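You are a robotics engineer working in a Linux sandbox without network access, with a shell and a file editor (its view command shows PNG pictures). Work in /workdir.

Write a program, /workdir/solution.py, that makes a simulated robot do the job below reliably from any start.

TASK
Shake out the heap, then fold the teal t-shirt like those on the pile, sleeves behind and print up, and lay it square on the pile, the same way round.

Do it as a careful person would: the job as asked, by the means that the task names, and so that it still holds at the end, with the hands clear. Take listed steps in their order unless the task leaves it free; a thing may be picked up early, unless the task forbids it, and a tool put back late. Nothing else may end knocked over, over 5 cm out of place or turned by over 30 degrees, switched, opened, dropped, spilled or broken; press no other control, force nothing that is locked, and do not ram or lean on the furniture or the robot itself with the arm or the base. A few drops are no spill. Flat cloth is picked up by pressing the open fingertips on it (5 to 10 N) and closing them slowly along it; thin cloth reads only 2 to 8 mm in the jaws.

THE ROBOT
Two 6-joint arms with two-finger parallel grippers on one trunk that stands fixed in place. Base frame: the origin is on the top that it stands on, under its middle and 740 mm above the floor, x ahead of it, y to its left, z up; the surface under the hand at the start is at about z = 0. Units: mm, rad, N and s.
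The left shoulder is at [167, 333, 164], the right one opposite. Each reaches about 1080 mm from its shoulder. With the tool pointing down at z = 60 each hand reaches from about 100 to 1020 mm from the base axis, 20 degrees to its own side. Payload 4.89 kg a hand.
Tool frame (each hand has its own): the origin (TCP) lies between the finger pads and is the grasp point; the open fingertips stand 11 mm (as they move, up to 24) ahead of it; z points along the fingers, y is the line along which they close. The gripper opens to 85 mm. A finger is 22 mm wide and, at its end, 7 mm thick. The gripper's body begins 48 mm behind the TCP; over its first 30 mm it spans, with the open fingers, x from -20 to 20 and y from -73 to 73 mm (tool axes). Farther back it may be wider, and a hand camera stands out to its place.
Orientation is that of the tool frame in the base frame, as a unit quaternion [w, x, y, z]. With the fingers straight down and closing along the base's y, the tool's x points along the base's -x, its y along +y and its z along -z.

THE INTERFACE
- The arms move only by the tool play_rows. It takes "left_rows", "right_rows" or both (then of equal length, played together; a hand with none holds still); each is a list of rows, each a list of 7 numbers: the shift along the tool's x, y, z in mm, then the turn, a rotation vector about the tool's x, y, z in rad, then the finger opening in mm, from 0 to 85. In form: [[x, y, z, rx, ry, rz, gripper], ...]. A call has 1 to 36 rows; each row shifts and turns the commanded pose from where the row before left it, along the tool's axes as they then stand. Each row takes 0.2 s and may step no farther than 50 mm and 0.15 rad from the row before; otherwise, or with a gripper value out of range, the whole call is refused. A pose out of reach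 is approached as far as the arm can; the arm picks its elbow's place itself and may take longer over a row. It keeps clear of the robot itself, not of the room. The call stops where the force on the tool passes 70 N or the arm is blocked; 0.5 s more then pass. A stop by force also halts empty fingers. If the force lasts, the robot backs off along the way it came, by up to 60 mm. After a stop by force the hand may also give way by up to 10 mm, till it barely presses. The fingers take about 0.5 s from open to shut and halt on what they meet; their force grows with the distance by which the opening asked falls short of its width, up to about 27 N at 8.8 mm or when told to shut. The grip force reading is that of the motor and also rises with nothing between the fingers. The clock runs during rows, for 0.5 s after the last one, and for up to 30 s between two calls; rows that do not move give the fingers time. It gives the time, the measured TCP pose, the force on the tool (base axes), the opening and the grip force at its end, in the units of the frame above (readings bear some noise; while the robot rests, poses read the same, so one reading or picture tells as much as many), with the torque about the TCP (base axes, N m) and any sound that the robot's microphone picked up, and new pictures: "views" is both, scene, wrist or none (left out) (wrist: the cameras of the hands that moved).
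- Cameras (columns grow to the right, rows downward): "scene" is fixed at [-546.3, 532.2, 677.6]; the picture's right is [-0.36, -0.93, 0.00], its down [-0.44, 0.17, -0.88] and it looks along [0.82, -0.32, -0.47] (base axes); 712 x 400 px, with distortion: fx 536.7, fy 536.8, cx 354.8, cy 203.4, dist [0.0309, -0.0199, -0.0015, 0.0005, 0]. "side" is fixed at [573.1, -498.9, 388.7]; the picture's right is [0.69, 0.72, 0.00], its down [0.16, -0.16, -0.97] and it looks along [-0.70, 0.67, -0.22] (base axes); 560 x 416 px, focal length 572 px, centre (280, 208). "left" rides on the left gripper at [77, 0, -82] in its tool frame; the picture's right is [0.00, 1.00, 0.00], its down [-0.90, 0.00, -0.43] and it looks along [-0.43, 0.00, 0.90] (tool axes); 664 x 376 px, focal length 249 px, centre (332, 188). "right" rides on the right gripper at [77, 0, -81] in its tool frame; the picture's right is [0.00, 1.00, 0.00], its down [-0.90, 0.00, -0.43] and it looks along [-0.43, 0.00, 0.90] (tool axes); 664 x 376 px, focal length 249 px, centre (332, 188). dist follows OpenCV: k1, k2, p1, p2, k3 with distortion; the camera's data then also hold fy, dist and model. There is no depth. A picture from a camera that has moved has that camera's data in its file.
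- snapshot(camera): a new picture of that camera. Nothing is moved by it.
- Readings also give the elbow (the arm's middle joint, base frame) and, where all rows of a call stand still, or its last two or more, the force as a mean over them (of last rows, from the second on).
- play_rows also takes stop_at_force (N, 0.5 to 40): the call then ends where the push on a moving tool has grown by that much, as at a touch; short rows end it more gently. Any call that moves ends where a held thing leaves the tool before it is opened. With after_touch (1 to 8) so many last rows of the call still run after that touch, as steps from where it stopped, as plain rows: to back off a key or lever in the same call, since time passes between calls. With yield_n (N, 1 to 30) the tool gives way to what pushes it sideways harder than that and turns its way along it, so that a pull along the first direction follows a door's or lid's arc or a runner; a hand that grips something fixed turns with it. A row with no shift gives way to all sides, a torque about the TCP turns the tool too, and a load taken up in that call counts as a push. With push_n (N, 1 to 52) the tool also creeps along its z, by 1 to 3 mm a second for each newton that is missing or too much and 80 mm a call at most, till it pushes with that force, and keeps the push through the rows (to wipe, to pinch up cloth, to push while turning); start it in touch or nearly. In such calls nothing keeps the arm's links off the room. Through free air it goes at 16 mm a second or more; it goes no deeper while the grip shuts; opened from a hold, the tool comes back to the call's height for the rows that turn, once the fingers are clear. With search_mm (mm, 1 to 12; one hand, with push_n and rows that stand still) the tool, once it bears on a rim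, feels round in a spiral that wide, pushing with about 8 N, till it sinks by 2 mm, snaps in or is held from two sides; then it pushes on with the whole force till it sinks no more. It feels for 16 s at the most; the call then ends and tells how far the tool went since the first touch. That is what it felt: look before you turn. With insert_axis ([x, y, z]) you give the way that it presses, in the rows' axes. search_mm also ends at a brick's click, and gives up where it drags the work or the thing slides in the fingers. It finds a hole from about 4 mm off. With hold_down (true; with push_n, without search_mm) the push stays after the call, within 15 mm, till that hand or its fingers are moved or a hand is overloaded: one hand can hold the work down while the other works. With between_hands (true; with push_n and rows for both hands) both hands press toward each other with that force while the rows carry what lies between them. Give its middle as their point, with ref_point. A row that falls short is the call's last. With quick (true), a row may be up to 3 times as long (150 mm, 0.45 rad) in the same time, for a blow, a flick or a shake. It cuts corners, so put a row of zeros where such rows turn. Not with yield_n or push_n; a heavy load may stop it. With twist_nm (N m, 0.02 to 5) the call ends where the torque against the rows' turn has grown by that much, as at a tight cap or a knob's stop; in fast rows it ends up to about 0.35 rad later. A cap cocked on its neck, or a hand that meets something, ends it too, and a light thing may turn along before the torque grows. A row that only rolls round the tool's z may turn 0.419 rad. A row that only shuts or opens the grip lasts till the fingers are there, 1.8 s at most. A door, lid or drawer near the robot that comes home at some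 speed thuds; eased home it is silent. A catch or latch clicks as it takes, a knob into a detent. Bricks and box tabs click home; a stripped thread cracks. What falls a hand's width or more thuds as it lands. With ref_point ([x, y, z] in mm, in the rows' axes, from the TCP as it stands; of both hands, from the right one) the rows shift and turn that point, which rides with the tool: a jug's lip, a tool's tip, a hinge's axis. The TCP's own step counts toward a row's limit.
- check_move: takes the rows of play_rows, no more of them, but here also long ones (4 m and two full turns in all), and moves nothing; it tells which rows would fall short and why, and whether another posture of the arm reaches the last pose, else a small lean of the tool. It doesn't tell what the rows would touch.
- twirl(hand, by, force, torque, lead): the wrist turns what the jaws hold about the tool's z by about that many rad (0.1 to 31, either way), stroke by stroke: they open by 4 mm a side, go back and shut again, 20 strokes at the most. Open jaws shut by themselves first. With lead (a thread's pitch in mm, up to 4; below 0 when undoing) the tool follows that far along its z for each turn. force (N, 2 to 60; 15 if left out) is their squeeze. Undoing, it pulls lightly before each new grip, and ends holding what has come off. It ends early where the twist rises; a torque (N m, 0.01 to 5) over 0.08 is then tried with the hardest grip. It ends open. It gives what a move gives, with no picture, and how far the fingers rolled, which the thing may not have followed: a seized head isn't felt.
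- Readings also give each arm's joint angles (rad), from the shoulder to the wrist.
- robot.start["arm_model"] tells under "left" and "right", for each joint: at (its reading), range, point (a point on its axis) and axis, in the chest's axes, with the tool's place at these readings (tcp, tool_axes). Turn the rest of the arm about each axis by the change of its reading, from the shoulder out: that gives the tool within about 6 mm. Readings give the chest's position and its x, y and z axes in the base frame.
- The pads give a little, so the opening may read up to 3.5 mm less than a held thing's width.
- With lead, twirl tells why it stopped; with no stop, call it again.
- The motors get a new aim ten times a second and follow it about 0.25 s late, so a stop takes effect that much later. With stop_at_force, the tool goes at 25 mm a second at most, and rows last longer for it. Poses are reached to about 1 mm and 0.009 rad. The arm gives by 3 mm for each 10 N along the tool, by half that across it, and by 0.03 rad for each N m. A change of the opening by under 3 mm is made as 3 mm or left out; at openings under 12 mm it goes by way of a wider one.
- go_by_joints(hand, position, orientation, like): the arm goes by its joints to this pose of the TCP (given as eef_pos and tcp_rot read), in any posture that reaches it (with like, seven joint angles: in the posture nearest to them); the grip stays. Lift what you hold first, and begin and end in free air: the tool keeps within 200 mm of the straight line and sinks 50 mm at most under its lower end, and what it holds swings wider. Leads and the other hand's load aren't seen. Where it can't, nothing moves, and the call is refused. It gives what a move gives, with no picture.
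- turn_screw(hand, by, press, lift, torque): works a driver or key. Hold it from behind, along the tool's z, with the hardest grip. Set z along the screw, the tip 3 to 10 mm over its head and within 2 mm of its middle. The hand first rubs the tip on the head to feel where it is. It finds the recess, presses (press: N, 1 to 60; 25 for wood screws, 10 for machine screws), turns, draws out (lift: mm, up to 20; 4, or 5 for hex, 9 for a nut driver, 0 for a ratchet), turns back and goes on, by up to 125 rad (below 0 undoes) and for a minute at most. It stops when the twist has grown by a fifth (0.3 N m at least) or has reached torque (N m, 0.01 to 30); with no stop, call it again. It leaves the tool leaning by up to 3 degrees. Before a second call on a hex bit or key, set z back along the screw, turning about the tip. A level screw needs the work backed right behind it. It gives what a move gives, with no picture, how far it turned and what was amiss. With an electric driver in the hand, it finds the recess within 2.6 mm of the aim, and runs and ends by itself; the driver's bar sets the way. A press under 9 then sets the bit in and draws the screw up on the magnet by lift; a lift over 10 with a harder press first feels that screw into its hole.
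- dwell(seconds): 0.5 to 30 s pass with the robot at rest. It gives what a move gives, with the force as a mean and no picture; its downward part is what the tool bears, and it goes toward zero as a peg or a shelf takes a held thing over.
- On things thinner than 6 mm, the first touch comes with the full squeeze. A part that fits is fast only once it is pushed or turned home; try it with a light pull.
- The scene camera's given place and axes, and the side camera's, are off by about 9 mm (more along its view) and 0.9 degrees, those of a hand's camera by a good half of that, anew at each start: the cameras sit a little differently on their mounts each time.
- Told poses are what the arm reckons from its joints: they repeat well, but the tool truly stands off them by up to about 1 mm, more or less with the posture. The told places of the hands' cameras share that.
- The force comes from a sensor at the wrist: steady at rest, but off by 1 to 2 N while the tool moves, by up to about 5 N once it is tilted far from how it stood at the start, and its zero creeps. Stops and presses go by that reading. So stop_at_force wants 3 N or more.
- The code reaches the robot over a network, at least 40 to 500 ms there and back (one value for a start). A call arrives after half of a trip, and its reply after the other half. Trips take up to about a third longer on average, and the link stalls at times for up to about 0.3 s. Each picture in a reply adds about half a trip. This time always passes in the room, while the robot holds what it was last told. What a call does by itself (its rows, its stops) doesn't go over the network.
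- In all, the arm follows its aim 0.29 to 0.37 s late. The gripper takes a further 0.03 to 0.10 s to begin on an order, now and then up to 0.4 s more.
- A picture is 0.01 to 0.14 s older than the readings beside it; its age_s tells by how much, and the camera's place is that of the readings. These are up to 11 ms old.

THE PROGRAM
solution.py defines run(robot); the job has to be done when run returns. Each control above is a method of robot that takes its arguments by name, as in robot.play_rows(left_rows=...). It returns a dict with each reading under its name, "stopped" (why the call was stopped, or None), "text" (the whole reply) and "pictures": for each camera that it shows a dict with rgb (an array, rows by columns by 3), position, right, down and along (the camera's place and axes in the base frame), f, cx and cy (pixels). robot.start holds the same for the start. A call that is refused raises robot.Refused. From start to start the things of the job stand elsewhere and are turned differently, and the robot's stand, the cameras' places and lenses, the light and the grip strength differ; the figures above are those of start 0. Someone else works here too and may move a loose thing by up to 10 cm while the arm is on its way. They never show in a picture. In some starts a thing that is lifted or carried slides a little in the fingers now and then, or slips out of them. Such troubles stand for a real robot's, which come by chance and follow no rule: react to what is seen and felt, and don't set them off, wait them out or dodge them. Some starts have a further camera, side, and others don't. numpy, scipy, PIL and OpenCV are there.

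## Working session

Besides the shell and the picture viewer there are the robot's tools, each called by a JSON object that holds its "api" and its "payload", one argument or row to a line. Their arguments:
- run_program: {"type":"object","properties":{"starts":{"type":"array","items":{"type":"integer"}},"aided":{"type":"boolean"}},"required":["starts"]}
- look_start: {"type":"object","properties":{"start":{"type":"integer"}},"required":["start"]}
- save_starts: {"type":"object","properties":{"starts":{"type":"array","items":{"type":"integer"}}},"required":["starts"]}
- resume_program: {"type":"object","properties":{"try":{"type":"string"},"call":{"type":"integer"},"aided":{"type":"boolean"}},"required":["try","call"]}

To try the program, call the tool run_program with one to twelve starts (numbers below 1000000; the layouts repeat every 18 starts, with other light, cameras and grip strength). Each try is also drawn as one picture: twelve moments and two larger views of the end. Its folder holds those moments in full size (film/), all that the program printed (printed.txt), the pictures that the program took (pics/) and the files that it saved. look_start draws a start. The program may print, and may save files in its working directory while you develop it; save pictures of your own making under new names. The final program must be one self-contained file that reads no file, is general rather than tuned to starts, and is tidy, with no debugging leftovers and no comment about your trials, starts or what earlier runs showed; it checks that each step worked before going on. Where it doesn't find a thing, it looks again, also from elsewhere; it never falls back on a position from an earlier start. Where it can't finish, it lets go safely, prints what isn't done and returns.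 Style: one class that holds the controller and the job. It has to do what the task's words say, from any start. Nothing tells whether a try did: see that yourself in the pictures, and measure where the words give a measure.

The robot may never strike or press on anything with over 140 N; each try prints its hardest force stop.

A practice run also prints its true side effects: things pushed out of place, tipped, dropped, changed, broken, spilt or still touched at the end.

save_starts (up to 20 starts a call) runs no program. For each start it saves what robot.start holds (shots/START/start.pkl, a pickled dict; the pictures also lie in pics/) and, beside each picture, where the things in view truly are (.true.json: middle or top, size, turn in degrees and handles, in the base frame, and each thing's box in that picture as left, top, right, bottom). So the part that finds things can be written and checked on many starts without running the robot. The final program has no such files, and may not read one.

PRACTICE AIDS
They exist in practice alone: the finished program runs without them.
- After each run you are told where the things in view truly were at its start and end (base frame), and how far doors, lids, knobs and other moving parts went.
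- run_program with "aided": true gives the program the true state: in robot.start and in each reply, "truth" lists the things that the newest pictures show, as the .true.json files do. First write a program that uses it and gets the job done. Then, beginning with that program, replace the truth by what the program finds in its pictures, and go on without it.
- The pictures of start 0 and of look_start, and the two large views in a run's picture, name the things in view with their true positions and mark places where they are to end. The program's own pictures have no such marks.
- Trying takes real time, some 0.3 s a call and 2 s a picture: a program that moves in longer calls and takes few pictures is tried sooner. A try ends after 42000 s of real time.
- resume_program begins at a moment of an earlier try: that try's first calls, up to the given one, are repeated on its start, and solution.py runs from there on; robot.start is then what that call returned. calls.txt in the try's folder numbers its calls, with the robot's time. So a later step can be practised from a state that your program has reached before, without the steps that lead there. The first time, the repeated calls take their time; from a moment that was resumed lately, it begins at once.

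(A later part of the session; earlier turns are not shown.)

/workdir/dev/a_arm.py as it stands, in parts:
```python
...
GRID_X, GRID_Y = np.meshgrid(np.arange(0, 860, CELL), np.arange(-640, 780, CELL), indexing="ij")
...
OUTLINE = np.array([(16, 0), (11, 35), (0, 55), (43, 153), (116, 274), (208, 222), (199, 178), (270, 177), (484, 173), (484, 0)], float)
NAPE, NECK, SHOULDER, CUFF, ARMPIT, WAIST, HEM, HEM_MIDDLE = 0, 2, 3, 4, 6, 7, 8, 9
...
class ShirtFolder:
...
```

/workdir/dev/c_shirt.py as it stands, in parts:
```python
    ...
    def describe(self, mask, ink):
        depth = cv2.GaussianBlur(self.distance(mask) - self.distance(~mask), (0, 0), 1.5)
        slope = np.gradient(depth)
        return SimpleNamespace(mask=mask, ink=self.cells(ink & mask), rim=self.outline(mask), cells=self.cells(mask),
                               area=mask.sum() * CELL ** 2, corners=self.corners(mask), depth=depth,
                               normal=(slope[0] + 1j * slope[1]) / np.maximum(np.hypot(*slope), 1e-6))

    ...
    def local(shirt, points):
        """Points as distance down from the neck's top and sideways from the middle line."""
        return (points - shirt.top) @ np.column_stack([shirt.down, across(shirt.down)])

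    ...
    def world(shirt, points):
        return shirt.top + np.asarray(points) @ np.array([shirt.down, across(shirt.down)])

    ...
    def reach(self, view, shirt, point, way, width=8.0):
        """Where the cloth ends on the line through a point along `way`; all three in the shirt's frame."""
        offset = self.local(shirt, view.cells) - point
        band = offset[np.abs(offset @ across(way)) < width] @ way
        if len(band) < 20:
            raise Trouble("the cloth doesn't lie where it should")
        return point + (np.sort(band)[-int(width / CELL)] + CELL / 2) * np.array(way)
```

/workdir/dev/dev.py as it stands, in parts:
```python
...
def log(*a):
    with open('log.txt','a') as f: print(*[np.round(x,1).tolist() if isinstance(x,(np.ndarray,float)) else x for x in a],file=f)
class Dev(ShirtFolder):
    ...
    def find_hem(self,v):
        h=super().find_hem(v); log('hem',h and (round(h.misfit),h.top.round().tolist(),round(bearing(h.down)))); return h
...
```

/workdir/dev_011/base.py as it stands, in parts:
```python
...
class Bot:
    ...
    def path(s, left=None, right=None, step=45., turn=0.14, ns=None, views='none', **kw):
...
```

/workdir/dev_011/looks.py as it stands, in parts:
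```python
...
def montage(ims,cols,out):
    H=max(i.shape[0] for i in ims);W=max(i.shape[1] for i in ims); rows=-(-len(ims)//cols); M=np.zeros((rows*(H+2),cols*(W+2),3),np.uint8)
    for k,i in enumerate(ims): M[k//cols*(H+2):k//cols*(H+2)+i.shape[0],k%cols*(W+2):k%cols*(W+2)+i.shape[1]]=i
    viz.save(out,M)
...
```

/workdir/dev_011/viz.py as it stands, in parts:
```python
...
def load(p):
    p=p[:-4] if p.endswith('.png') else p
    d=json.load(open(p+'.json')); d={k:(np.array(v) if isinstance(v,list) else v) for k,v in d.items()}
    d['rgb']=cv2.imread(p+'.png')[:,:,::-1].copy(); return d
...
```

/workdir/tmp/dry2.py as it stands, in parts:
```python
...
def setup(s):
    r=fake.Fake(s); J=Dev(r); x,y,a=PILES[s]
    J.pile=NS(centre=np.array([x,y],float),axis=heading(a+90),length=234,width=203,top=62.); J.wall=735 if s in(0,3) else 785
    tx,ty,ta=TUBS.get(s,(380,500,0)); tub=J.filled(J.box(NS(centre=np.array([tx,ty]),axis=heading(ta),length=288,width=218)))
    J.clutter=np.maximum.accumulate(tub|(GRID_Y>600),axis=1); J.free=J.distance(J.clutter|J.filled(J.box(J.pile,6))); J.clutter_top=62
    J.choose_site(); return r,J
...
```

```bash
cd /workdir; cat dev/d_job.py dev/dev.py dev/x1.py dev/build.sh
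```

```text
    # ------------------------------------------------------------------ shaking out and spreading

    def shake(self, hands):
        high = {h: self.pose(h) for h in hands}
        self.play({h: [self.vary(high[h], (0, 0, dz)) for dz in (-115, 0, -115, 0)] for h in hands}, step=149, check=False)
        self.check_hold(hands)

    def shake_out(self, view):
        """Lifts a bunched shirt by the corner that juts out most, shakes it and draws it out across the table."""

        def sequel(shut, spot_of):
            (hand, grasp), = shut.items()
            side = SIDE[hand]
            yaw = grasp[YAW] + 0.6 * wrap(90 * side - bearing(spot_of[hand].outward))
            return {hand: [self.vary(grasp, z=60), [max(grasp[X], 330), grasp[Y], 300, grasp[YAW], 0, 0, 0],
                           [430, self.middle - 130 * side, 570, yaw, 20, -20 * side, 0],
                           [470, self.middle - 230 * side, 540, yaw, 20, -25 * side, 0],
                           [520, self.middle + 150 * side, 70, yaw, 0, 0, 0], [530, self.middle + 200 * side, 22, yaw, 0, 0, 0]]}

        centre = view.cells.mean(0)
        for corner in sorted(view.corners, key=lambda c: c.share - 0.0012 * apart(c.point, centre) + 0.01 * self.random.normal()):
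            plan = self.plan_grasp([self.corner_spot(corner, 17, 45)], sequel)
            if plan:
                (hand, track), = plan.tracks.items()
                self.pinch(plan)
                self.play({hand: track[:3]}, step=90)
                self.shake([hand])
                self.play({hand: track[3:]}, step=70)
                self.held = [self.pose(hand)[:2]]
                self.release({hand: np.array([0.0, 8 * SIDE[hand]])})
                return
        raise Trouble("no corner of the heap is in reach")

    def lay_out(self, view, corners, end=None, go=(1.0, 0.0), length=470.0, taut=True, sided=False):
        """Lifts the shirt by two corners, shakes it and lays it down, drawing it along `go` till they are at `end`.

        If `sided`, the first corner comes to lie on the left of `go`. Returns False if this is out of reach.
        """
        spots, go = [self.corner_spot(corner) for corner in corners], np.array(go)
        end = np.array([min(self.wall - 65, 680), self.middle]) if end is None else end
        centre, span = np.minimum(end - 240 * go, (450, np.inf)), apart(spots[0].point, spots[1].point)

        def line_at_end(spot_of):
            return wrap(bearing(across(go)) + 180 * (sided and spot_of["left"] is not spots[0]), 90)

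        def sequel(shut, spot_of):
            start = (spots[0].point + spots[1].point) / 2
            first, last = wrap(bearing(spot_of["left"].point - spot_of["right"].point), 90), line_at_end(spot_of)
            if max(abs(first - 90), abs(last - 90)) > 125:
                return None
            flipped = (across(heading(first)) @ (view.cells.mean(0) - start)) * (across(heading(last)) @ go) > 0
            tracks = {h: [self.vary(shut[h], z=60)] for h in HANDS}
            for hand, grasp in shut.items():
                twist = (0.8 if flipped or taut else 0.0) * wrap(first + 90 * (1 - SIDE[hand]) - bearing(spot_of[hand].outward))
                for part, z in ((0.15, 190), (0.4, 330), (0.7, 440), (1, max(510, length + 25))):
                    place = start + (centre - start) * part + SIDE[hand] * span / 2 * heading(first + (last - first) * part)
                    tracks[hand].append([*place, z, grasp[YAW] + (last - first + twist) * part, *grasp[LEAN] * (1 - part), 0])
                tracks[hand].append([*(place + end - centre), 20, tracks[hand][-1][YAW], 0, 0, 0])
            return tracks

        plan = self.plan_grasp(spots, sequel)
        if plan is None:
            return False
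        self.pinch(plan)
        self.play({h: track[:-1] for h, track in plan.tracks.items()}, step=80)
        self.check_hold(HANDS)
        line = heading(line_at_end(plan.spot_of))
        if taut:
            span = self.stretch(line) - 9
        self.shake(HANDS)
        ends = {h: np.array([*(end + SIDE[h] * span / 2 * line), 12, plan.tracks[h][-1][YAW], 0, 0, 0]) for h in HANDS}
        self.play(self.lay_track(ends, go, length, 40), step=62)
        self.held = [self.pose(h)[:2] for h in HANDS]
        self.release({h: 14 * unit(go + 0.7 * SIDE[h] * line) for h in HANDS})
        return True

    def stretch(self, line):
        """Draws the hands apart till the cloth between them is taut, and returns how far apart they are."""
        now = self.poses()
        for reach in np.arange((620 - apart(now["left"], now["right"])) / 2, 5, -20):
            tracks = {h: [self.vary(now[h], SIDE[h] * reach * line)] for h in HANDS}
            if self.clearance(self.complete(tracks)) > -5:
                self.play(tracks, step=10, turn=8, check=False, stop_at_force=3)
                break
        self.check_hold(HANDS)
        return apart(self.pose("left"), self.pose("right"))

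    def lay_track(self, ends, go, length, drag, tail=70.0):
        """Waypoints that let hanging cloth down, bottom first, and draw it along `go` till the hands are at `ends`."""
        top = min(self.pose(h)[Z] - ends[h][Z] for h in HANDS)
        for run in length + drag - length * np.array([0, 0.05, 0.1, 0.15, 0.22, 0.3, 0.42, 0.55]):
            low = min(length + 3, run + 50, top)
            stations = [(run, top), (run, low)]
            stations += [(run + (tail - run) * part, low + (0.45 * tail - low) * part) for part in (0.3, 0.65, 1)] + [(0, 0)]
            tracks = self.ease({h: [self.vary(ends[h], (*(-go * back), up)) for back, up in stations] for h in HANDS})
            if self.clearance(self.complete(tracks)) > -3 and self.permitted(tracks):
                return tracks
        raise Trouble("no room to lay the shirt down")

    def open_further(self, view):
        """Lays the shirt out by the two corners that promise to open it most."""
        bunched, ranked = view.area < 80000, []
        for a, b in itertools.combinations(view.corners, 2):
            span = apart(a.point, b.point)
            share = ((view.cells - a.point) @ across(b.point - a.point) > 0).mean()
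            score = min(span, 600 if bunched else 380) / 200 - 4 * (a.share + b.share) + 0.12 * self.random.normal()
            score -= 1.5 * (self.was_held(a) and self.was_held(b))
            score -= (1.0 if bunched else 4.0) * min(share, 1 - share) + 0.2 * (self.was_held(a) + self.was_held(b))
            if span > 170:
                ranked.append((score, a, b))
        if not any(self.lay_out(view, pair) for _, *pair in sorted(ranked, key=lambda entry: -entry[0])[:5]):
            self.shake_out(view)

    def lay_by_cuffs(self, view, sleeve):
        """Hangs the shirt up by both cuffs, which takes any twist out of its body, and lays it down again."""
        place = self.landmark(sleeve, CUFF, -sleeve.side)
        other = self.corner_near(view, place, 130) or self.rim_point(view, place)
        return apart(other.point, sleeve.cuff.point) > 300 and self.lay_out(view, [sleeve.cuff, other], length=400)

    def lay_by_side(self, view, shirt, side, cuff, corner):
        """Lays the shirt out by a cuff and the hem's corner below it: on its front at the site, or else crosswise."""
        ends_on = -side if self.print_up(view, shirt) else side
        cuff_end, hem_end = (self.landmark(self.site, which, ends_on) for which in (CUFF, HEM))
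        go = ends_on * across(unit(hem_end - cuff_end))
        end = (cuff_end + hem_end) / 2 - 12 * go
        return (self.lay_out(view, [cuff, corner][::ends_on], end, go, 515, taut=False, sided=True)
                or self.lay_out(view, [cuff, corner], length=515, taut=False))

    def sides(self, view, sleeves, hem):
        """The sides by which the shirt can be taken, surest first: its frame, the side, the cuff and the hem's corner."""
        for sleeve in sleeves:
            corner = self.corner_near(view, self.landmark(sleeve, HEM, sleeve.side), 70)
            if corner:
                yield sleeve, sleeve.side, sleeve.cuff, corner
        if hem:
            places = {side: self.landmark(hem, CUFF, side) for side in (1, -1)}
            cuffs = {side: self.corner_near(view, place, 80) or self.rim_point(view, place) for side, place in places.items()}
            for side in sorted(places, key=lambda s: apart(cuffs[s].point, places[s])):
                yield hem, side, cuffs[side], hem.corners[side]

    def improve(self, view, sleeves, hem):
        """Does the one thing that brings the shirt nearer to lying flat."""
        if hem and len(self.held) == 2 and all(min(apart(self.landmark(hem, CUFF, side), self.held)) < 75 for side in (1, -1)):
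            self.untwisted = 5
        self.untwisted -= 1
        if self.untwisted < 0 and any(self.lay_by_cuffs(view, sleeve) for sleeve in sleeves):
            return
        if any(self.lay_by_side(view, *side) for side in self.sides(view, sleeves, hem)):
            return
        self.untwisted = 0
        if any(self.lay_by_cuffs(view, sleeve) for sleeve in sleeves):
            return
        if view.area < 60000 and max(apart(c.point, view.rim).max() for c in view.corners) < 330:
            self.shake_out(view)
        else:
            self.open_further(view)

    def lies_ready(self, view, shirt):
        flat = shirt.missing < 7000 and shirt.missing_middle < 1200 and shirt.excess < 2500
        placed = apart(self.world(shirt, (240, 0)), self.world(self.site, (240, 0))) < 60 and shirt.down @ self.site.down > 0.96
        return flat and placed and len(view.ink) < 40

    def spread(self):
        """Works on the shirt till it lies smooth on its front at the site; returns how it then lies."""
        for _ in range(ROUNDS):
            try:
                view = self.look()
                sleeves, hem = self.find_sleeves(view), self.find_hem(view)
                if sleeves or hem:
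                    shirt = self.find_shirt(view, sleeves + [hem] * bool(hem))
                    if self.lies_ready(view, shirt):
                        return view, shirt
                self.improve(view, sleeves, hem)
            except Trouble as trouble:
                self.recover(trouble)
        raise Trouble("the shirt could not be spread out")

    def recover(self, trouble):
        print("Trying again:", trouble)
        self.held = []
        self.let_go()

    def choose_site(self):
        """Picks where the shirt is to be folded: lengthwise, clear of the other things and within both hands' reach."""
        outline = np.array([OUTLINE[k] * [1, side] for side in (1, -1) for k in range(NECK, HEM + 1)])
        best = None
        for x, y, angle in itertools.product(range(170, 290, 10), range(-60, 300, 10), range(-30, 31, 5)):
            site = SimpleNamespace(top=np.array([x, y], float), down=heading(angle))
            points = self.world(site, outline)
            cost = (np.maximum(45 - self.lookup(self.free, points), 0) ** 2).sum() / 20 + abs(angle) * 0.7 + abs(x - 220) * 0.2
            cost += (np.maximum(points[:, X] - self.wall + 55, 0) ** 2).sum() / 10
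            for hand, other in (HANDS, HANDS[::-1]):
                cost += max(apart(self.landmark(site, HEM, SIDE[hand]), self.base[other]) - 880, 0) ** 2 / 100
                cost += max(300 - apart(self.landmark(site, CUFF, SIDE[hand]), self.base[hand]), 0) ** 2 / 100
            if best is None or cost < best[0]:
                best = cost, site
        self.site = best[1]
        first, last = self.index((300, self.pile.centre[Y])), self.index((600, 0))
        self.middle = self.pile.centre[Y] + CELL * np.argmax(self.free[first[X]:last[X], first[Y]:].min(0))

    # ------------------------------------------------------------------ folding

    def take_edge(self, view, shirt, point, way, layers, depth):
        """The spot for taking the edge that is met from this point along `way`, both in the shirt's frame."""
        edge = self.reach(view, shirt, np.array(point, float), np.array(way, float))
        return self.edge_spot(self.world(shirt, edge), self.world(shirt, way) - shirt.top, layers, depth)

    def fold(self, spots, targets, drop, lean):
        """Pinches at the two spots and carries each over, in an arch, to its target."""

        def sequel(shut, spot_of):
            tracks = {}
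            for hand, grasp in shut.items():
                which = int(spot_of[hand] is spots[1])
                trip, away = targets[which] - spots[which].point, unit(spots[which].point - spots[1 - which].point)
                tracks[hand] = []
                for part, rise in ((0.04, 0.2), (0.27, 0.62), (0.5, 0.8), (0.73, 0.62), (0.93, 0.22), (1, 0)):
                    place = grasp[:2] + trip * part + 2 * away * min(1, 3 * rise)
                    z = grasp[Z] + 3 + (drop - 3 - grasp[Z]) * part + rise * np.linalg.norm(trip) / 2
                    tracks[hand].append([*place, z, grasp[YAW], *(grasp[LEAN] * (1 - part) - unit(trip) * lean * part), 0])
            return tracks

        plan = self.plan_grasp(spots, sequel)
        if plan is None:
            raise Trouble("the fold is out of reach")
        self.pinch(plan)
        self.play(plan.tracks, step=42, turn=12)
        self.check_hold(HANDS)
        self.release({h: -WIPE * spot.outward for h, spot in plan.spot_of.items()})

    def fold_side(self, view, shirt, side, crease):
        """Folds one side of the shirt, sleeve and all, onto its back, along a line this far from its middle."""
        u, v = (self.local(shirt, view.rim) * [1, side]).T
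        spots = [self.take_edge(view, shirt, (at, 0), (0, side), 2, 26)
                 for at in (u[(v - 0.2 * u).argmax()] + 14, u[(v + 1.5 * u).argmax()] - 22)]
        places = [self.local(shirt, spot.point) for spot in spots]
        self.fold(spots, [self.world(shirt, (u, side * (2 * crease + 6) - v)) for u, v in places], 14, END_LEAN)

    def end_spots(self, view, shirt, way, layers, depth):
        """Where to take the folded shirt at the two corners of its end towards `way`, down (1) or up (-1)."""
        u = np.percentile(way * self.local(shirt, view.cells)[:, 0], 80) * way
        sides = [self.reach(view, shirt, np.array([u, 0]), np.array([0, side]), 16)[1] - 24 * side for side in (1, -1)]
        return [self.take_edge(view, shirt, (u, v), (way, 0), layers, depth) for v in sides]

    def fold_half(self, view, shirt):
        """Folds the hem up onto the shoulders."""
        spots = self.end_spots(view, shirt, 1, 4, 30)
        shoulders = self.end_spots(view, shirt, -1, 4, 30)
        self.fold(spots, [self.world(shirt, (8 + 30, self.local(shirt, spot.point)[1])) for spot in shoulders], 20, END_LEAN)

    def put_on_pile(self, view, shirt, way):
        """Lifts the folded shirt by one end and lays it on the pile, print up."""
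        pile, PILE_LEAN = self.pile, 35 if way < 0 else 20
        spots = self.end_spots(view, shirt, way, 8, PILE_DEPTH)
        block = self.rectangle(view.mask, shirt.down)
        start, span = (spots[0].point + spots[1].point) / 2, apart(spots[0].point, spots[1].point)
        inward, go = -way * shirt.down, -way * pile.axis
        inset = (block.centre - start) @ inward
        end, length = pile.centre + go * inset, inset + block.length / 2
        high = pile.top + length + 45

        def sequel(shut, spot_of):
            first = wrap(bearing(spot_of["left"].point - spot_of["right"].point), 90)
            turn = wrap(bearing(go) - bearing(inward))
            lifted, over = start + inward * length * 0.7, end - go * length * 0.6
            stations = [(start + inward * 12, 45, 0, 0), ((start + lifted) / 2, high * 0.55, 0, 0.3), (lifted, high, 0, 0.6),
                        ((lifted + over) / 2, high, 0.5, 0.8), (over, high, 1, 1), (end, pile.top + 20, 1, 1)]
            return {h: [[*(place + SIDE[h] * span / 2 * heading(first + turn * part)), z, grasp[YAW] + turn * part,
                         *(grasp[LEAN] * (1 - tilt) - go * PILE_LEAN * tilt), 0] for place, z, part, tilt in stations]
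                    for h, grasp in shut.items()}

        plan = self.plan_grasp(spots, sequel)
        if plan is None:
            return False
        self.pinch(plan)
        self.play({h: track[:-2] for h, track in plan.tracks.items()}, step=55, turn=14)
        self.check_hold(HANDS)
        ends = {h: np.array([*track[-1][:LEAN_X], *(-go * PILE_LEAN), 0]) for h, track in plan.tracks.items()}
        tracks = self.lay_track(ends, go, length, 15, 45)
        self.play({h: track[:1] for h, track in tracks.items()}, step=55, turn=14)
        self.play({h: track[1:] for h, track in tracks.items()}, step=42, turn=12)
        self.release({h: PILE_WIPE * go for h in HANDS})
        return True


# =========================== development only ===========================
import os, time, pickle, traceback, glob
START = int(os.getcwd().split('start')[-1].split('_')[0]) if 'start' in os.getcwd() else -1
def log(*a):
    with open('log.txt','a') as f: print(*[np.round(x,1).tolist() if isinstance(x,(np.ndarray,float)) else x for x in a],file=f)
class Dev(ShirtFolder):
    T0=time.time(); k=0
    def __init__(self,robot):
        super().__init__(robot); self.label=''; self.last=[]; self.marks=[]; self.story=[]
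    def truth(self):
        for t in self.state.get('truth',[]):
            if t['name']=='teal t-shirt': return t
    def send(self,**call):
        super().send(**call); L=self.state
        log('#%d t=%.1f w=%d'%(self.robot._n-1,L['time_s'],time.time()-self.T0),(L['stopped'] or '').split(';')[0][:40],*[f"{h[0]}:{self.pose(h)[:6].round(1).tolist()} F{L[h+'_ft_force']} M{L[h+'_torque']} g{L[h+'_grip_width']}".replace(', ',',').replace('.0,',',') for h in HANDS],*[l[:140] for l in L['text'].split('\n') if 'reach' in l or 'sound' in l or 'leant' in l])
        t=self.truth()
        if t: log('   T',*[str(np.round(x).astype(int).tolist()).replace(', ',',') for x in (t['own_corners'],t['neck'])],t['lies_open'],t['top_z'])
    def photograph(self,goals):
        p=super().photograph(goals); self.last+=list(p.values()); return p
    def dump(self,label,**extra):
        self.k+=1
        pics=[dict(rgb=p.rgb,position=p.place,right=p.axes[:,0],down=p.axes[:,1],along=p.axes[:,2],f=p.f,cx=p.centre[0],cy=p.centre[1]) for p in self.last[-6:]]
        keep={k:v for k,v in vars(self).items() if k not in ('robot','state','last','free','clutter','seen')}; keep['clutter']=np.packbits(self.clutter)
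        pickle.dump(dict(pics=pics,truth=self.state.get('truth'),call=self.robot._n-1,label=label,self=keep,**extra),open('look%02d.pkl'%self.k,'wb')); log('dump',self.k,label); self.last=[]
    def note(self,**extra):
        f='look%02d.pkl'%self.k
        if os.path.exists(f):
            d=pickle.load(open(f,'rb'))
            for k,v in extra.items(): d[k]=d.get(k,[])+v
            pickle.dump(d,open(f,'wb'))
    def restore(self,f):
        d=pickle.load(open(f,'rb')); vars(self).update(d['self']); self.clutter=np.unpackbits(self.clutter)[:GRID_X.size].reshape(GRID_X.shape)>0
        self.free=self.distance(self.clutter|self.filled(self.box(self.pile,6))); return d
    def look(self):
        self.last=[]; v=super().look(); self.dump(self.label,mask=np.packbits(v.mask),ink=v.ink); t=self.truth() or {}
        log('LOOK area',v.area,'open',t.get('lies_open'),'top',t.get('top_z'),'ink',len(v.ink)); return v
    def pinch(self,plan,*a,**k):
        log('PINCH',*[(h,p.round().astype(int).tolist()) for h,p in plan.grasps.items()]); self.note(marks=[p[:2] for p in plan.grasps.values()]); super().pinch(plan,*a,**k)
    def recover(self,t):
        log('TROUBLE',str(t)); print('T:',str(t)[:24],end='|'); self.label+='!'; self.story.append('!'); self.held=[]; self.let_go()
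    def find_hem(self,v):
        h=super().find_hem(v); log('hem',h and (round(h.misfit),h.top.round().tolist(),round(bearing(h.down)))); return h
    def find_sleeves(self,v):
        s=super().find_sleeves(v); log('sleeves',[(x.side,round(x.score,2),x.cuff.point.tolist()) for x in s]); return s
    def find_shirt(self,v,g):
        s=super().find_shirt(v,g); log('shirt',s.top,round(bearing(s.down)),round(s.score,2),'missing',s.missing,s.missing_middle,'excess',s.excess)
        if s.missing<25000: self.note(lines=[self.world(s,np.vstack([OUTLINE,OUTLINE[::-1]*[1,-1]]))])
        return s
    def lay_track(self,ends,go,length,*a):
        t=super().lay_track(ends,go,length,*a); self.ran=round(apart(t['left'][0],t['left'][-1])); log('run',self.ran,'of',round(length)); return t
    def permitted(self,t):
        ok=super().permitted(t)
        if not ok: log('NOT PERMITTED')
        return ok
def _wrap(name,short):
    def f(self,*a,**k):
        log('>>',name); self.label=short; r=getattr(ShirtFolder,name)(self,*a,**k)
        if r is not False: self.story.append(short)
        return r
    setattr(Dev,name,f)
for _n,_s in (('shake_out','shake'),('open_further','open'),('lay_by_cuffs','cuffs'),('lay_by_side','side'),('fold_side','fold'),('fold_half','half'),('put_on_pile','pile')): _wrap(_n,_s)
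ROUNDS=9; WIPE=(13,20)[START%2]; END_LEAN=(12,25)[START//2%2]; HELD_END=(-1,-1,1)[START%3]; PILE_DEPTH=36; PILE_LEAN=35 if HELD_END<0 else 15; PILE_WIPE=22
def finish(J,view,shirt):
    p=J.pile
    for side in (1,-1):
        J.fold_side(view,shirt,side,104); view=J.look()
        log('edges',*[round(J.reach(view,shirt,np.array([u,0]),np.array([0,side]))[1]) for u in (40,120,240,350,450)])
    J.fold_half(view,shirt); view=J.look(); b=J.rectangle(view.mask,shirt.down); log('block',b.length,b.width,round(b.fill,2))
    J.put_on_pile(view,shirt,HELD_END) or J.put_on_pile(view,shirt,-HELD_END); J.last=[]
    J.photograph({"right": (p.centre[X] + 90, p.centre[Y], 330, 0, -18, 0),"left": (p.centre[X] + 115, p.centre[Y] + 330, 330, 0, -18, -20)}); J.dump('end',lines=[J.box(p)])
def run(robot):
    J=Dev(robot)
    try:
        J.survey(); J.choose_site(); p=J.pile
        log('pile',p.centre,bearing(p.axis),p.length,p.width,p.top,'wall',J.wall,'site',J.site.top,bearing(J.site.down),'middle',J.middle)
        finish(J,*J.spread())
    except Trouble as e: print('TROUBLE',e); log('TROUBLE',str(e))
    except Exception: log(traceback.format_exc()); print('CRASH')
    print(*J.story)
def _ready(self,view,shirt):
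    k=1 if self.k<7 else 2
    placed = apart(self.world(shirt, (240, 0)), self.world(self.site, (240, 0))) < 60 and shirt.down @ self.site.down > 0.96
    return shirt.missing < 7000*k and shirt.missing_middle < 1200*k and shirt.excess < 2500*k and placed and len(view.ink)<40
Dev.lies_ready=_ready
cd /workdir; cat dev/a_arm.py dev/b_see.py dev/c_shirt.py dev/d_job.py dev/dev.py dev/$1.py > solution.py
```

```bash
cd /workdir; cat dev/looks.py; cat tmp/dry2.py; grep -n "dump\|LOOK" runs/015_start4/log.txt | head -30; sed -n 55,66p runs/015_start4/calls.txt | cut -c1-150
```

```text
"""usage: looks.py out cols res rundir[:k,k] ...   montage of merged plan views of the dumped looks"""
import sys, glob, pickle, numpy as np, cv2, os
sys.path.insert(0,'/workdir/dev')
import viz
def merged(pics,res,xr=(100,790),yr=(-330,520),z=2):
    xs=np.arange(xr[1],xr[0],-res); ys=np.arange(yr[1],yr[0],-res)
    X,Y=np.meshgrid(xs,ys,indexing='ij'); P=np.stack([X,Y,np.full_like(X,z)],-1)
    best=np.full(X.shape,1e9); out=np.zeros(X.shape+(3,),np.float32)
    for c in pics:
        d=P-c['position']; dep=np.maximum(d@c['along'],1); u=d@c['right']/dep; v=d@c['down']/dep
        col=c['cx']+c['f']*u-.5; row=c['cy']+c['f']*v-.5
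        H,W=c['rgb'].shape[:2]
        valid=(col>0)&(col<W-1)&(row>0)&(row<H-1)&((v<0.13)|((np.abs(u)<0.27)&(v<0.62))|(v<0.13+0.62*(np.abs(u)-0.62)))
        im=cv2.remap(c['rgb'].astype('f4'),col.astype('f4'),row.astype('f4'),cv2.INTER_CUBIC)
        s=im[valid&(X>150)&(X<720)][::5]; g=s[np.ptp(s,axis=1)<0.3*s.max(1)]; im=im/np.median(g if len(g)>100 else s,axis=0)*170
        cost=np.where(valid,np.linalg.norm(d,axis=-1),1e8); m=cost<best; out[m]=im[m]; best=np.minimum(best,cost)
    out[best>=1e8]*=0.3
    return (255*(out.clip(0,255)/255)**0.7).astype(np.uint8),(lambda p:(int((yr[1]-p[1])/res),int((xr[1]-p[0])/res)))
def tile(f,res,**k):
    d=pickle.load(open(f,'rb')); im,px=merged(d['pics'],res,**k); im=im.copy()
    for t in d.get('truth') or []:
        if t['name']=='teal t-shirt':
            for i,c in enumerate(t['own_corners']): cv2.circle(im,px(c),3,(255,0,0) if i<2 else (0,0,255),1)
            cv2.circle(im,px(t['neck']),3,(255,0,255),1)
    for p in d.get('marks',[]): cv2.drawMarker(im,px(p),(255,255,0),cv2.MARKER_CROSS,7)
    for l in d.get('lines',[]): cv2.polylines(im,[np.array([px(p) for p in l])],True,(255,255,0),1)
    cv2.putText(im,f.split('/')[-2][4:].replace('start','s')+':'+f[-6:-4]+' #%d'%d['call']+' '+d.get('label',''),(2,12),0,0.42,(0,0,0),1)
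    return im
def montage(ims,cols,out):
    H=max(i.shape[0] for i in ims);W=max(i.shape[1] for i in ims); rows=-(-len(ims)//cols); M=np.zeros((rows*(H+2),cols*(W+2),3),np.uint8)
    for k,i in enumerate(ims): M[k//cols*(H+2):k//cols*(H+2)+i.shape[0],k%cols*(W+2):k%cols*(W+2)+i.shape[1]]=i
    viz.save(out,M)
if __name__=='__main__':
    out,cols,res=sys.argv[1],int(sys.argv[2]),float(sys.argv[3]); ims=[]
    kw={}
    if os.environ.get('XR'): kw['xr']=eval(os.environ['XR'])
    if os.environ.get('YR'): kw['yr']=eval(os.environ['YR'])
    for a in sys.argv[4:]:
        r,_,ks=a.partition(':'); fs=sorted(glob.glob(r+'/look*.pkl'))
        if ks: fs=[fs[int(k)-1] if int(k)>0 else fs[int(k)] for k in ks.split(',') if abs(int(k))<=len(fs)]
        ims+=[tile(f,res,**kw) for f in fs]
        if os.environ.get('PAD'): ims+=[np.zeros((2,2,3),np.uint8)]*(-len(fs)%cols)
    montage(ims,cols,out)
import sys,os,runpy,pickle,time,json,glob
import numpy as np, cv2
from types import SimpleNamespace as NS
os.makedirs('/workdir/tmp/start1',exist_ok=True); os.chdir('/workdir/tmp/start1'); sys.path.insert(0,'/workdir/dev')
import fake
if os.path.exists('log.txt'): os.remove('log.txt')
src=open('/workdir/solution.py').read()
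G={'__name__':'sol'}; exec(compile(src,'solution.py','exec'),G); globals().update({k:v for k,v in G.items() if k not in('__name__','time','os','glob')})
PILES={7:(259,-248,-73),0:(381,-218,-70),1:(270,-270,-92),2:(429,-318,-101),3:(323,-231,-117),4:(344,-334,-94),5:(372,-346,-90),6:(315,-322,-94),8:(334,-367,-95),9:(309,-350,-80),10:(298,-344,-114),11:(290,-273,-90),13:(312,-374,-88),14:(246,-202,-119),15:(449,-352,-74),16:(313,-284,-81),17:(265,-257,-80)}
TUBS={7:(411,600,-5),0:(311,527,12),1:(329,591,-1),2:(394,498,-7),3:(334,581,0),4:(364,486,-1),5:(337,472,9),6:(416,493,9),10:(417,449,10),11:(409,612,0),14:(324,590,10),15:(394,482,23),17:(401,588,-17)}
TEMPL=np.vstack([OUTLINE,OUTLINE[::-1]*[1,-1]])
def poly(J,pts):
    return cv2.fillPoly(np.zeros(GRID_X.shape,np.uint8),[J.index(pts)[:,::-1].astype(np.int32)],1)>0
def mkview(J,top,ang,uv=TEMPL,ink=False):
    d=heading(ang); pts=np.array(top)+uv@np.array([d,across(d)]); m=poly(J,pts)
    k=poly(J,np.array(top)+np.array([(110,-60),(110,60),(225,60),(225,-60)])@np.array([d,across(d)])) if ink else m&False
    return J.describe(m,k)
def setup(s):
    r=fake.Fake(s); J=Dev(r); x,y,a=PILES[s]
    J.pile=NS(centre=np.array([x,y],float),axis=heading(a+90),length=234,width=203,top=62.); J.wall=735 if s in(0,3) else 785
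    tx,ty,ta=TUBS.get(s,(380,500,0)); tub=J.filled(J.box(NS(centre=np.array([tx,ty]),axis=heading(ta),length=288,width=218)))
    J.clutter=np.maximum.accumulate(tub|(GRID_Y>600),axis=1); J.free=J.distance(J.clutter|J.filled(J.box(J.pile,6))); J.clutter_top=62
    J.choose_site(); return r,J
def step(J,r,name,f):
    t=time.process_time(); t0=r.t; J.ran=0; J.info=''
    J.play({h:[J.vary(J.pose(h),z=max(J.pose(h)[2],160),grip=85)] for h in HANDS},check=False)
    try: J.photograph0({h:(450,J.middle+140*SIDE[h],490,0,-9,0) for h in HANDS})
    except Trouble as e: print('  [look]',e,end='')
    try: res=f(); msg='ok'
    except Trouble as e: msg='FAIL '+str(e); res=None
    print(f' {name}:{(J.info if msg=="ok" else msg) if res is not False else "NO"}'+(f'[{J.ran}]' if J.ran else '')+(f'({time.process_time()-t:.0f}s)' if time.process_time()-t>4 else ''),end='',flush=True); return res
_p=Dev.pinch; _r=Dev.release
def pinch(J,plan,*a,**k):
    J.info=' '+''.join(h[0] for h in plan.grasps)+'/'.join('%d'%np.linalg.norm(g[LEAN]) for g in plan.grasps.values()); _p(J,plan,*a,**k)
def release(J,w,*a,**k):
    J.info+='>'+'/'.join('%d'%np.linalg.norm(J.pose(h)[LEAN]) for h in HANDS); _r(J,w,*a,**k)
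Dev.pinch=pinch; Dev.release=release
def photograph0(self,goals):
    goals = self.ease({h: [[*goals[h], 85.0] if h in goals else self.rest(h)] for h in HANDS})
    self.travel({h: goals[h][0] for h in HANDS})
Dev.photograph0=photograph0

STRIP=np.array([(13,0),(0,56),(22,104),(482,104),(482,-104),(22,-104),(0,-56)],float); HALFV=STRIP.copy(); HALFV[3:5,0]=244
def side_at_site(J,v,sh,side,up=False):
    cuff,corner=(J.corner_near(v,J.landmark(sh,k,side),60) for k in (CUFF,HEM))
    ends_on=-side if up else side
    a,b=(J.landmark(J.site,k,ends_on) for k in (CUFF,HEM)); go=ends_on*across(unit(b-a)); end=(a+b)/2-12*go
    return J.lay_out(v,[cuff,corner][::ends_on],end,go,515,taut=False,sided=True)
def suite(J,r,what):
    a=bearing(J.site.down); sh=J.site; v=mkview(J,sh.top,a)
    if 's' in what:
        for side in (1,-1): step(J,r,'lay%+d'%side,lambda:side_at_site(J,v,sh,side))
    if 'u' in what:
        for side in (1,-1): step(J,r,'flip%+d'%side,lambda:side_at_site(J,v,sh,side,True))
    if 't' in what:
        t=NS(top=np.array([min(J.wall-65,680)+125,J.middle]),down=heading(180)); vt=mkview(J,t.top,180,np.vstack([OUTLINE[4:],OUTLINE[:3:-1]*[1,-1]]))
        for up in (0,1):
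            for side in (1,-1): step(J,r,'T%d%+d'%(up,side),lambda:side_at_site(J,vt,t,side,up))
    if 'f' in what:
        for side in (1,-1): step(J,r,'fold%+d'%side,lambda:J.fold_side(v,sh,side,104))
    if 'b' in what: step(J,r,'half',lambda:J.fold_half(mkview(J,sh.top,a,STRIP),sh))
    if 'p' in what:
        for way in (-1,1):
            G['HELD_END']=way; G['PILE_LEAN']=35 if way<0 else 15
            step(J,r,'pile%+d'%way,lambda:J.put_on_pile(mkview(J,sh.top,a,HALFV),sh,way))
if __name__=='__main__':
  for s in map(int,sys.argv[2].split(',')) if len(sys.argv)>2 else sorted(PILES):
    r,J=setup(s)
    if len(sys.argv)>3: x,y,a=eval(sys.argv[3]); J.site=NS(top=np.array([x,y],float),down=heading(a))
    print('\ns',s,'site',J.site.top,round(bearing(J.site.down)),'mid',J.middle,end=''); suite(J,r,sys.argv[1])
  print()
20:dump 1 
21:LOOK area 28232.0 open 0.2 top 128.0 ink 22
42:dump 2 shake
43:LOOK area 51004.0 open 0.3 top 68.0 ink 727
69:dump 3 open
70:LOOK area 121512.0 open 0.7 top 43.0 ink 722
93:dump 4 side
94:LOOK area 162604.0 open 0.9 top 42.0 ink 0
117:dump 5 side
118:LOOK area 162508.0 open 0.9 top 27.0 ink 0
143:dump 6 cuffs
144:LOOK area 129828.0 open 0.7 top 21.0 ink 0
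167:dump 7 side
168:LOOK area 143560.0 open 0.8 top 26.0 ink 466
193:dump 8 side
194:LOOK area 168976.0 open 0.9 top 29.0 ink 0
217:dump 9 side
218:LOOK area 174580.0 open 1.0 top 33.0 ink 0
236:dump 10 fold
237:LOOK area 141196.0 open 0.8 top 34.0 ink 0
253:dump 11 fold
254:LOOK area 105852.0 open 0.6 top 35.0 ink 0
270:dump 12 half
271:LOOK area 51080.0 open 0.3 top 51.0 ink 0
292:dump 13 end
55 128.5 s play_rows
56 130.6 s play_rows
57 132.2 s play_rows
58 132.4 s check_move
59 136.6 s play_rows
60 138.5 s play_rows
61 140.3 s play_rows
62 140.9 s check_move
63 143.0 s play_rows
64 145.0 s play_rows
65 147.4 s play_rows
66 150.8 s play_rows
```

```bash
cd /workdir; python3 dev/looks.py tmp/a.png 6 3 runs/015_start4 runs/015_start5 && echo ok
```

```text
ok
```

View /workdir/tmp/a.png

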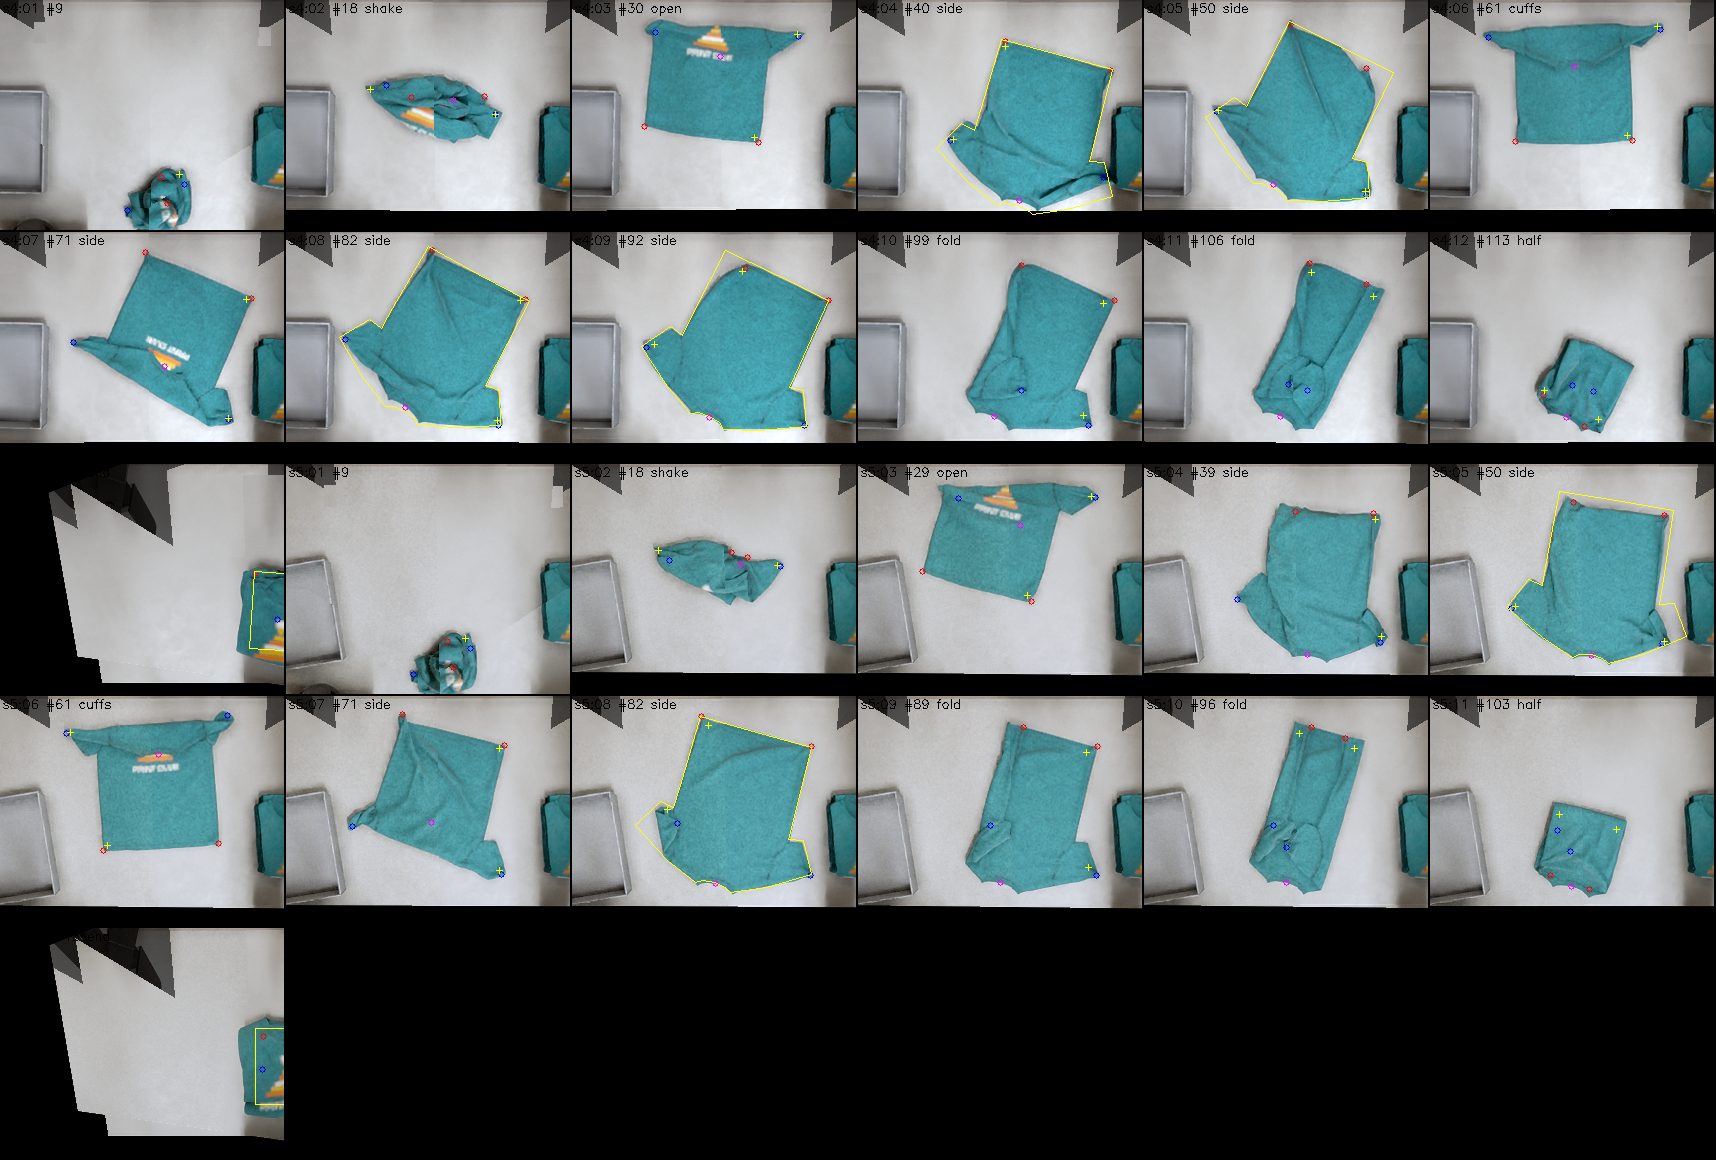

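```bash
cd /workdir; cat tmp/pol.py | head -40; cat > tmp/tee.py <<'E'
import sys; sys.argv=['x']; sys.path.insert(0,'/workdir/tmp')
exec(open('/workdir/tmp/dry2.py').read().split("if __name__")[0])
sys.path.insert(0,'/workdir/dev'); import looks
r,J=setup(5); ims=[]
for f in sorted(glob.glob('/workdir/runs/015_start*/look*.pkl')):
    d=pickle.load(open(f,'rb'))
    if 'mask' not in d: continue
    m=np.unpackbits(d['mask'])[:GRID_X.size].reshape(GRID_X.shape)>0
    v=J.describe(m,m&False); h=ShirtFolder.find_hem(J,v)
    if not h: continue
    u,w=J.local(h,v.rim).T
    try: uf=[J.reach(v,h,np.array([300,s]),np.array([-1,0]))[0] for s in (80,0,-80)]
    except Trouble: continue
    t=[t for t in d['truth'] if t['name']=='teal t-shirt']
    if not t or not 70<uf[1]<190 or max(uf)-min(uf)>40: continue
    neck=J.local(h,np.array(t[0]['neck'][:2])); cu=J.local(h,np.array(t[0]['own_corners'])[2:,:2])
    print(f[19:-4].replace('/look',':'),d['label'],'misfit',round(h.misfit),'uf',np.round(uf),'v',round(w.max()),round(w.min()),'neck',neck.round(),'pred',round(2*uf[1]-16),'err',round(neck[0]-2*uf[1]+16),'nz',t[0]['neck'][2],'cuffs',cu.round().tolist(),'ink',len(d['ink']))
E
python3 tmp/tee.py
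```

```text
import sys,pickle,numpy as np,time
sys.path.insert(0,'/workdir/tmp'); sys.argv=['x']; from dry2 import *
M=pickle.load(open('/workdir/tmp/masks.pkl','rb'))
for k,(m,ink) in M.items():
    if not k.startswith('9.') or int(k.split('.')[1])>5: continue
    r,J=setup(int(k.split('.')[1]))
    m=np.unpackbits(m)[:GRID_X.size].reshape(GRID_X.shape)>0
    v=J.describe(m,m&False); v.ink=ink; t=time.time()
    sl,hem=J.find_sleeves(v),J.find_hem(v); print('\n',k,len(sl),bool(hem),end='')
    if sl or hem: s=J.find_shirt(v,sl+[hem]*bool(hem)); print(' %.2f'%s.score,s.missing,s.missing_middle,s.excess,J.lies_ready(v,s),end='')
    step(J,r,'imp',lambda:J.improve(v,sl,hem)); print(J.story,end='')
tart1:04 cuffs misfit 16 uf [131. 130. 131.] v 262 -234 neck [242.   1.] pred 245 err -3 nz 6.0 cuffs [[142.0, 257.0], [191.0, -216.0]] ink 0
tart1:05 side misfit 12 uf [113. 100.  86.] v 244 -279 neck [169. -39.] pred 185 err -15 nz 11.0 cuffs [[136.0, 241.0], [132.0, -274.0]] ink 780
tart10:06 open misfit 16 uf [136. 146. 150.] v 255 -265 neck [252.  19.] pred 276 err -25 nz 6.0 cuffs [[201.0, -250.0], [147.0, 241.0]] ink 0
tart10:08 cuffs misfit 15 uf [133. 139. 141.] v 280 -266 neck [257.   9.] pred 262 err -5 nz 6.0 cuffs [[159.0, 271.0], [179.0, -250.0]] ink 0
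tart10:09 side misfit 12 uf [107.  96.  80.] v 244 -285 neck [151. -48.] pred 176 err -25 nz 11.0 cuffs [[139.0, 236.0], [143.0, -279.0]] ink 748
tart11:06 cuffs misfit 13 uf [152. 161. 169.] v 266 -192 neck [292.  21.] pred 307 err -14 nz 6.0 cuffs [[159.0, 263.0], [181.0, -158.0]] ink 0
tart11:07 side misfit 11 uf [118. 107.  98.] v 258 -274 neck [194. -28.] pred 199 err -5 nz 7.0 cuffs [[150.0, 254.0], [123.0, -260.0]] ink 487
tart11:09 cuffs misfit 10 uf [125. 125. 124.] v 271 -247 neck [238.   8.] pred 234 err 3 nz 7.0 cuffs [[136.0, 271.0], [165.0, -243.0]] ink 0
tart2:04 open misfit 17 uf [152. 161. 166.] v 292 -241 neck [308.  49.] pred 306 err 3 nz 2.0 cuffs [[167.0, 283.0], [241.0, -229.0]] ink 820
tart2:07 cuffs misfit 15 uf [126. 128. 129.] v 281 -267 neck [246.   5.] pred 239 err 6 nz 6.0 cuffs [[154.0, 266.0], [154.0, -256.0]] ink 0
tart3:04 open misfit 15 uf [170. 168. 163.] v 206 -270 neck [294. -16.] pred 320 err -25 nz 2.0 cuffs [[187.0, -259.0], [228.0, 185.0]] ink 0
tart3:06 cuffs misfit 15 uf [145. 141. 133.] v 272 -255 neck [261.  -6.] pred 265 err -5 nz 6.0 cuffs [[213.0, 263.0], [132.0, -254.0]] ink 0
tart3:09 cuffs misfit 11 uf [118. 116. 116.] v 251 -265 neck [208.  12.] pred 216 err -8 nz 6.0 cuffs [[100.0, 249.0], [145.0, -261.0]] ink 286
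tart4:03 open misfit 15 uf [149. 161. 175.] v 256 -212 neck [250.  22.] pred 306 err -56 nz 5.0 cuffs [[153.0, 245.0], [206.0, -182.0]] ink 722
tart4:06 cuffs misfit 15 uf [137. 140. 143.] v 271 -266 neck [263.   6.] pred 264 err -1 nz 6.0 cuffs [[158.0, 266.0], [174.0, -252.0]] ink 0
tart4:07 side misfit 7 uf [118. 106.  94.] v 272 -265 neck [191. -13.] pred 197 err -6 nz 6.0 cuffs [[152.0, 269.0], [120.0, -251.0]] ink 466
tart5:06 cuffs misfit 9 uf [113. 114. 114.] v 236 -265 neck [207.   7.] pred 213 err -6 nz 6.0 cuffs [[101.0, 220.0], [129.0, -264.0]] ink 408
tart5:07 side misfit 17 uf [118. 114. 109.] v 217 -277 neck [200. -22.] pred 212 err -12 nz 2.0 cuffs [[114.0, -267.0], [118.0, 203.0]] ink 0
tart6:08 cuffs misfit 12 uf [136. 128. 122.] v 286 -240 neck [234.  30.] pred 240 err -7 nz 6.0 cuffs [[162.0, 287.0], [135.0, -235.0]] ink 0
tart7:04 side misfit 23 uf [131.  94. 132.] v 247 -203 neck [124.  63.] pred 172 err -48 nz 2.0 cuffs [[193.0, -136.0], [174.0, 243.0]] ink 0
tart7:06 cuffs misfit 17 uf [129. 128. 126.] v 280 -256 neck [239.   2.] pred 240 err -1 nz 6.0 cuffs [[177.0, 271.0], [141.0, -254.0]] ink 0
tart8:04 side misfit 15 uf [111. 123. 142.] v 257 -212 neck [186.  29.] pred 231 err -45 nz 2.0 cuffs [[135.0, 252.0], [186.0, -197.0]] ink 611
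tart9:07 cuffs misfit 11 uf [126. 125. 122.] v 280 -262 neck [229.   8.] pred 234 err -5 nz 16.0 cuffs [[138.0, -251.0], [141.0, 275.0]] ink 0
```

```bash
cd /workdir; cat > tmp/tee2.py <<'E'
import sys; sys.argv=['x']; sys.path.insert(0,'/workdir/tmp')
exec(open('/workdir/tmp/dry2.py').read().split("if __name__")[0])
sys.path.insert(0,'/workdir/dev'); import looks
r,J=setup(5); ims=[]
L='1:04 10:06 10:08 11:06 11:09 2:04 2:07 3:04 3:06 3:09 4:03 4:06 5:06 6:08 7:06 9:07'.split()
for k in L:
    s,n=k.split(':'); d=pickle.load(open(f'/workdir/runs/015_start{s}/look{n}.pkl','rb'))
    m=np.unpackbits(d['mask'])[:GRID_X.size].reshape(GRID_X.shape)>0
    v=J.describe(m,m&False); h=ShirtFolder.find_hem(J,v)
    U,V=np.meshgrid(np.arange(90,340,1.0),np.arange(-230,230,1.0),indexing='ij'); P=J.world(h,np.stack([U,V],-1))
    out=[]
    for c in d['pics'][:2]:
        dd=np.dstack([P,np.full(U.shape,5.)])-c['position']; dep=dd@c['along']
        col=c['cx']+c['f']*(dd@c['right'])/dep-.5; row=c['cy']+c['f']*(dd@c['down'])/dep-.5
        im=cv2.remap(c['rgb'].astype('f4'),col.astype('f4'),row.astype('f4'),cv2.INTER_CUBIC)
        g=np.log(im[...,1]+im[...,2]+5); out.append(g-np.median(g[150:,130:330]))
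    g=(out[0]+out[1])/2
    t=np.clip(128+g*420,0,255).astype(np.uint8); t=cv2.cvtColor(t,cv2.COLOR_GRAY2RGB)
    for side in (1,-1):
        uf=J.reach(v,h,np.array([300,100*side]),np.array([-1,0]))[0]
        for k2 in (NECK,SHOULDER): cv2.circle(t,(int(230+side*OUTLINE[k2,1]),int(2*uf-OUTLINE[k2,0]-90)),2,(255,0,0),-1)
    cv2.putText(t,k,(2,240),0,0.5,(255,255,0),1); ims.append(t)
looks.montage(ims,4,'/workdir/tmp/a.png')
E
python3 tmp/tee2.py && echo ok
```

```text
ok/workdir/tmp/tee2.py:16: RuntimeWarning: invalid value encountered in log
  g=np.log(im[...,1]+im[...,2]+5); out.append(g-np.median(g[150:,130:330]))
/workdir/tmp/tee2.py:18: RuntimeWarning: invalid value encountered in cast
  t=np.clip(128+g*420,0,255).astype(np.uint8); t=cv2.cvtColor(t,cv2.COLOR_GRAY2RGB)
```

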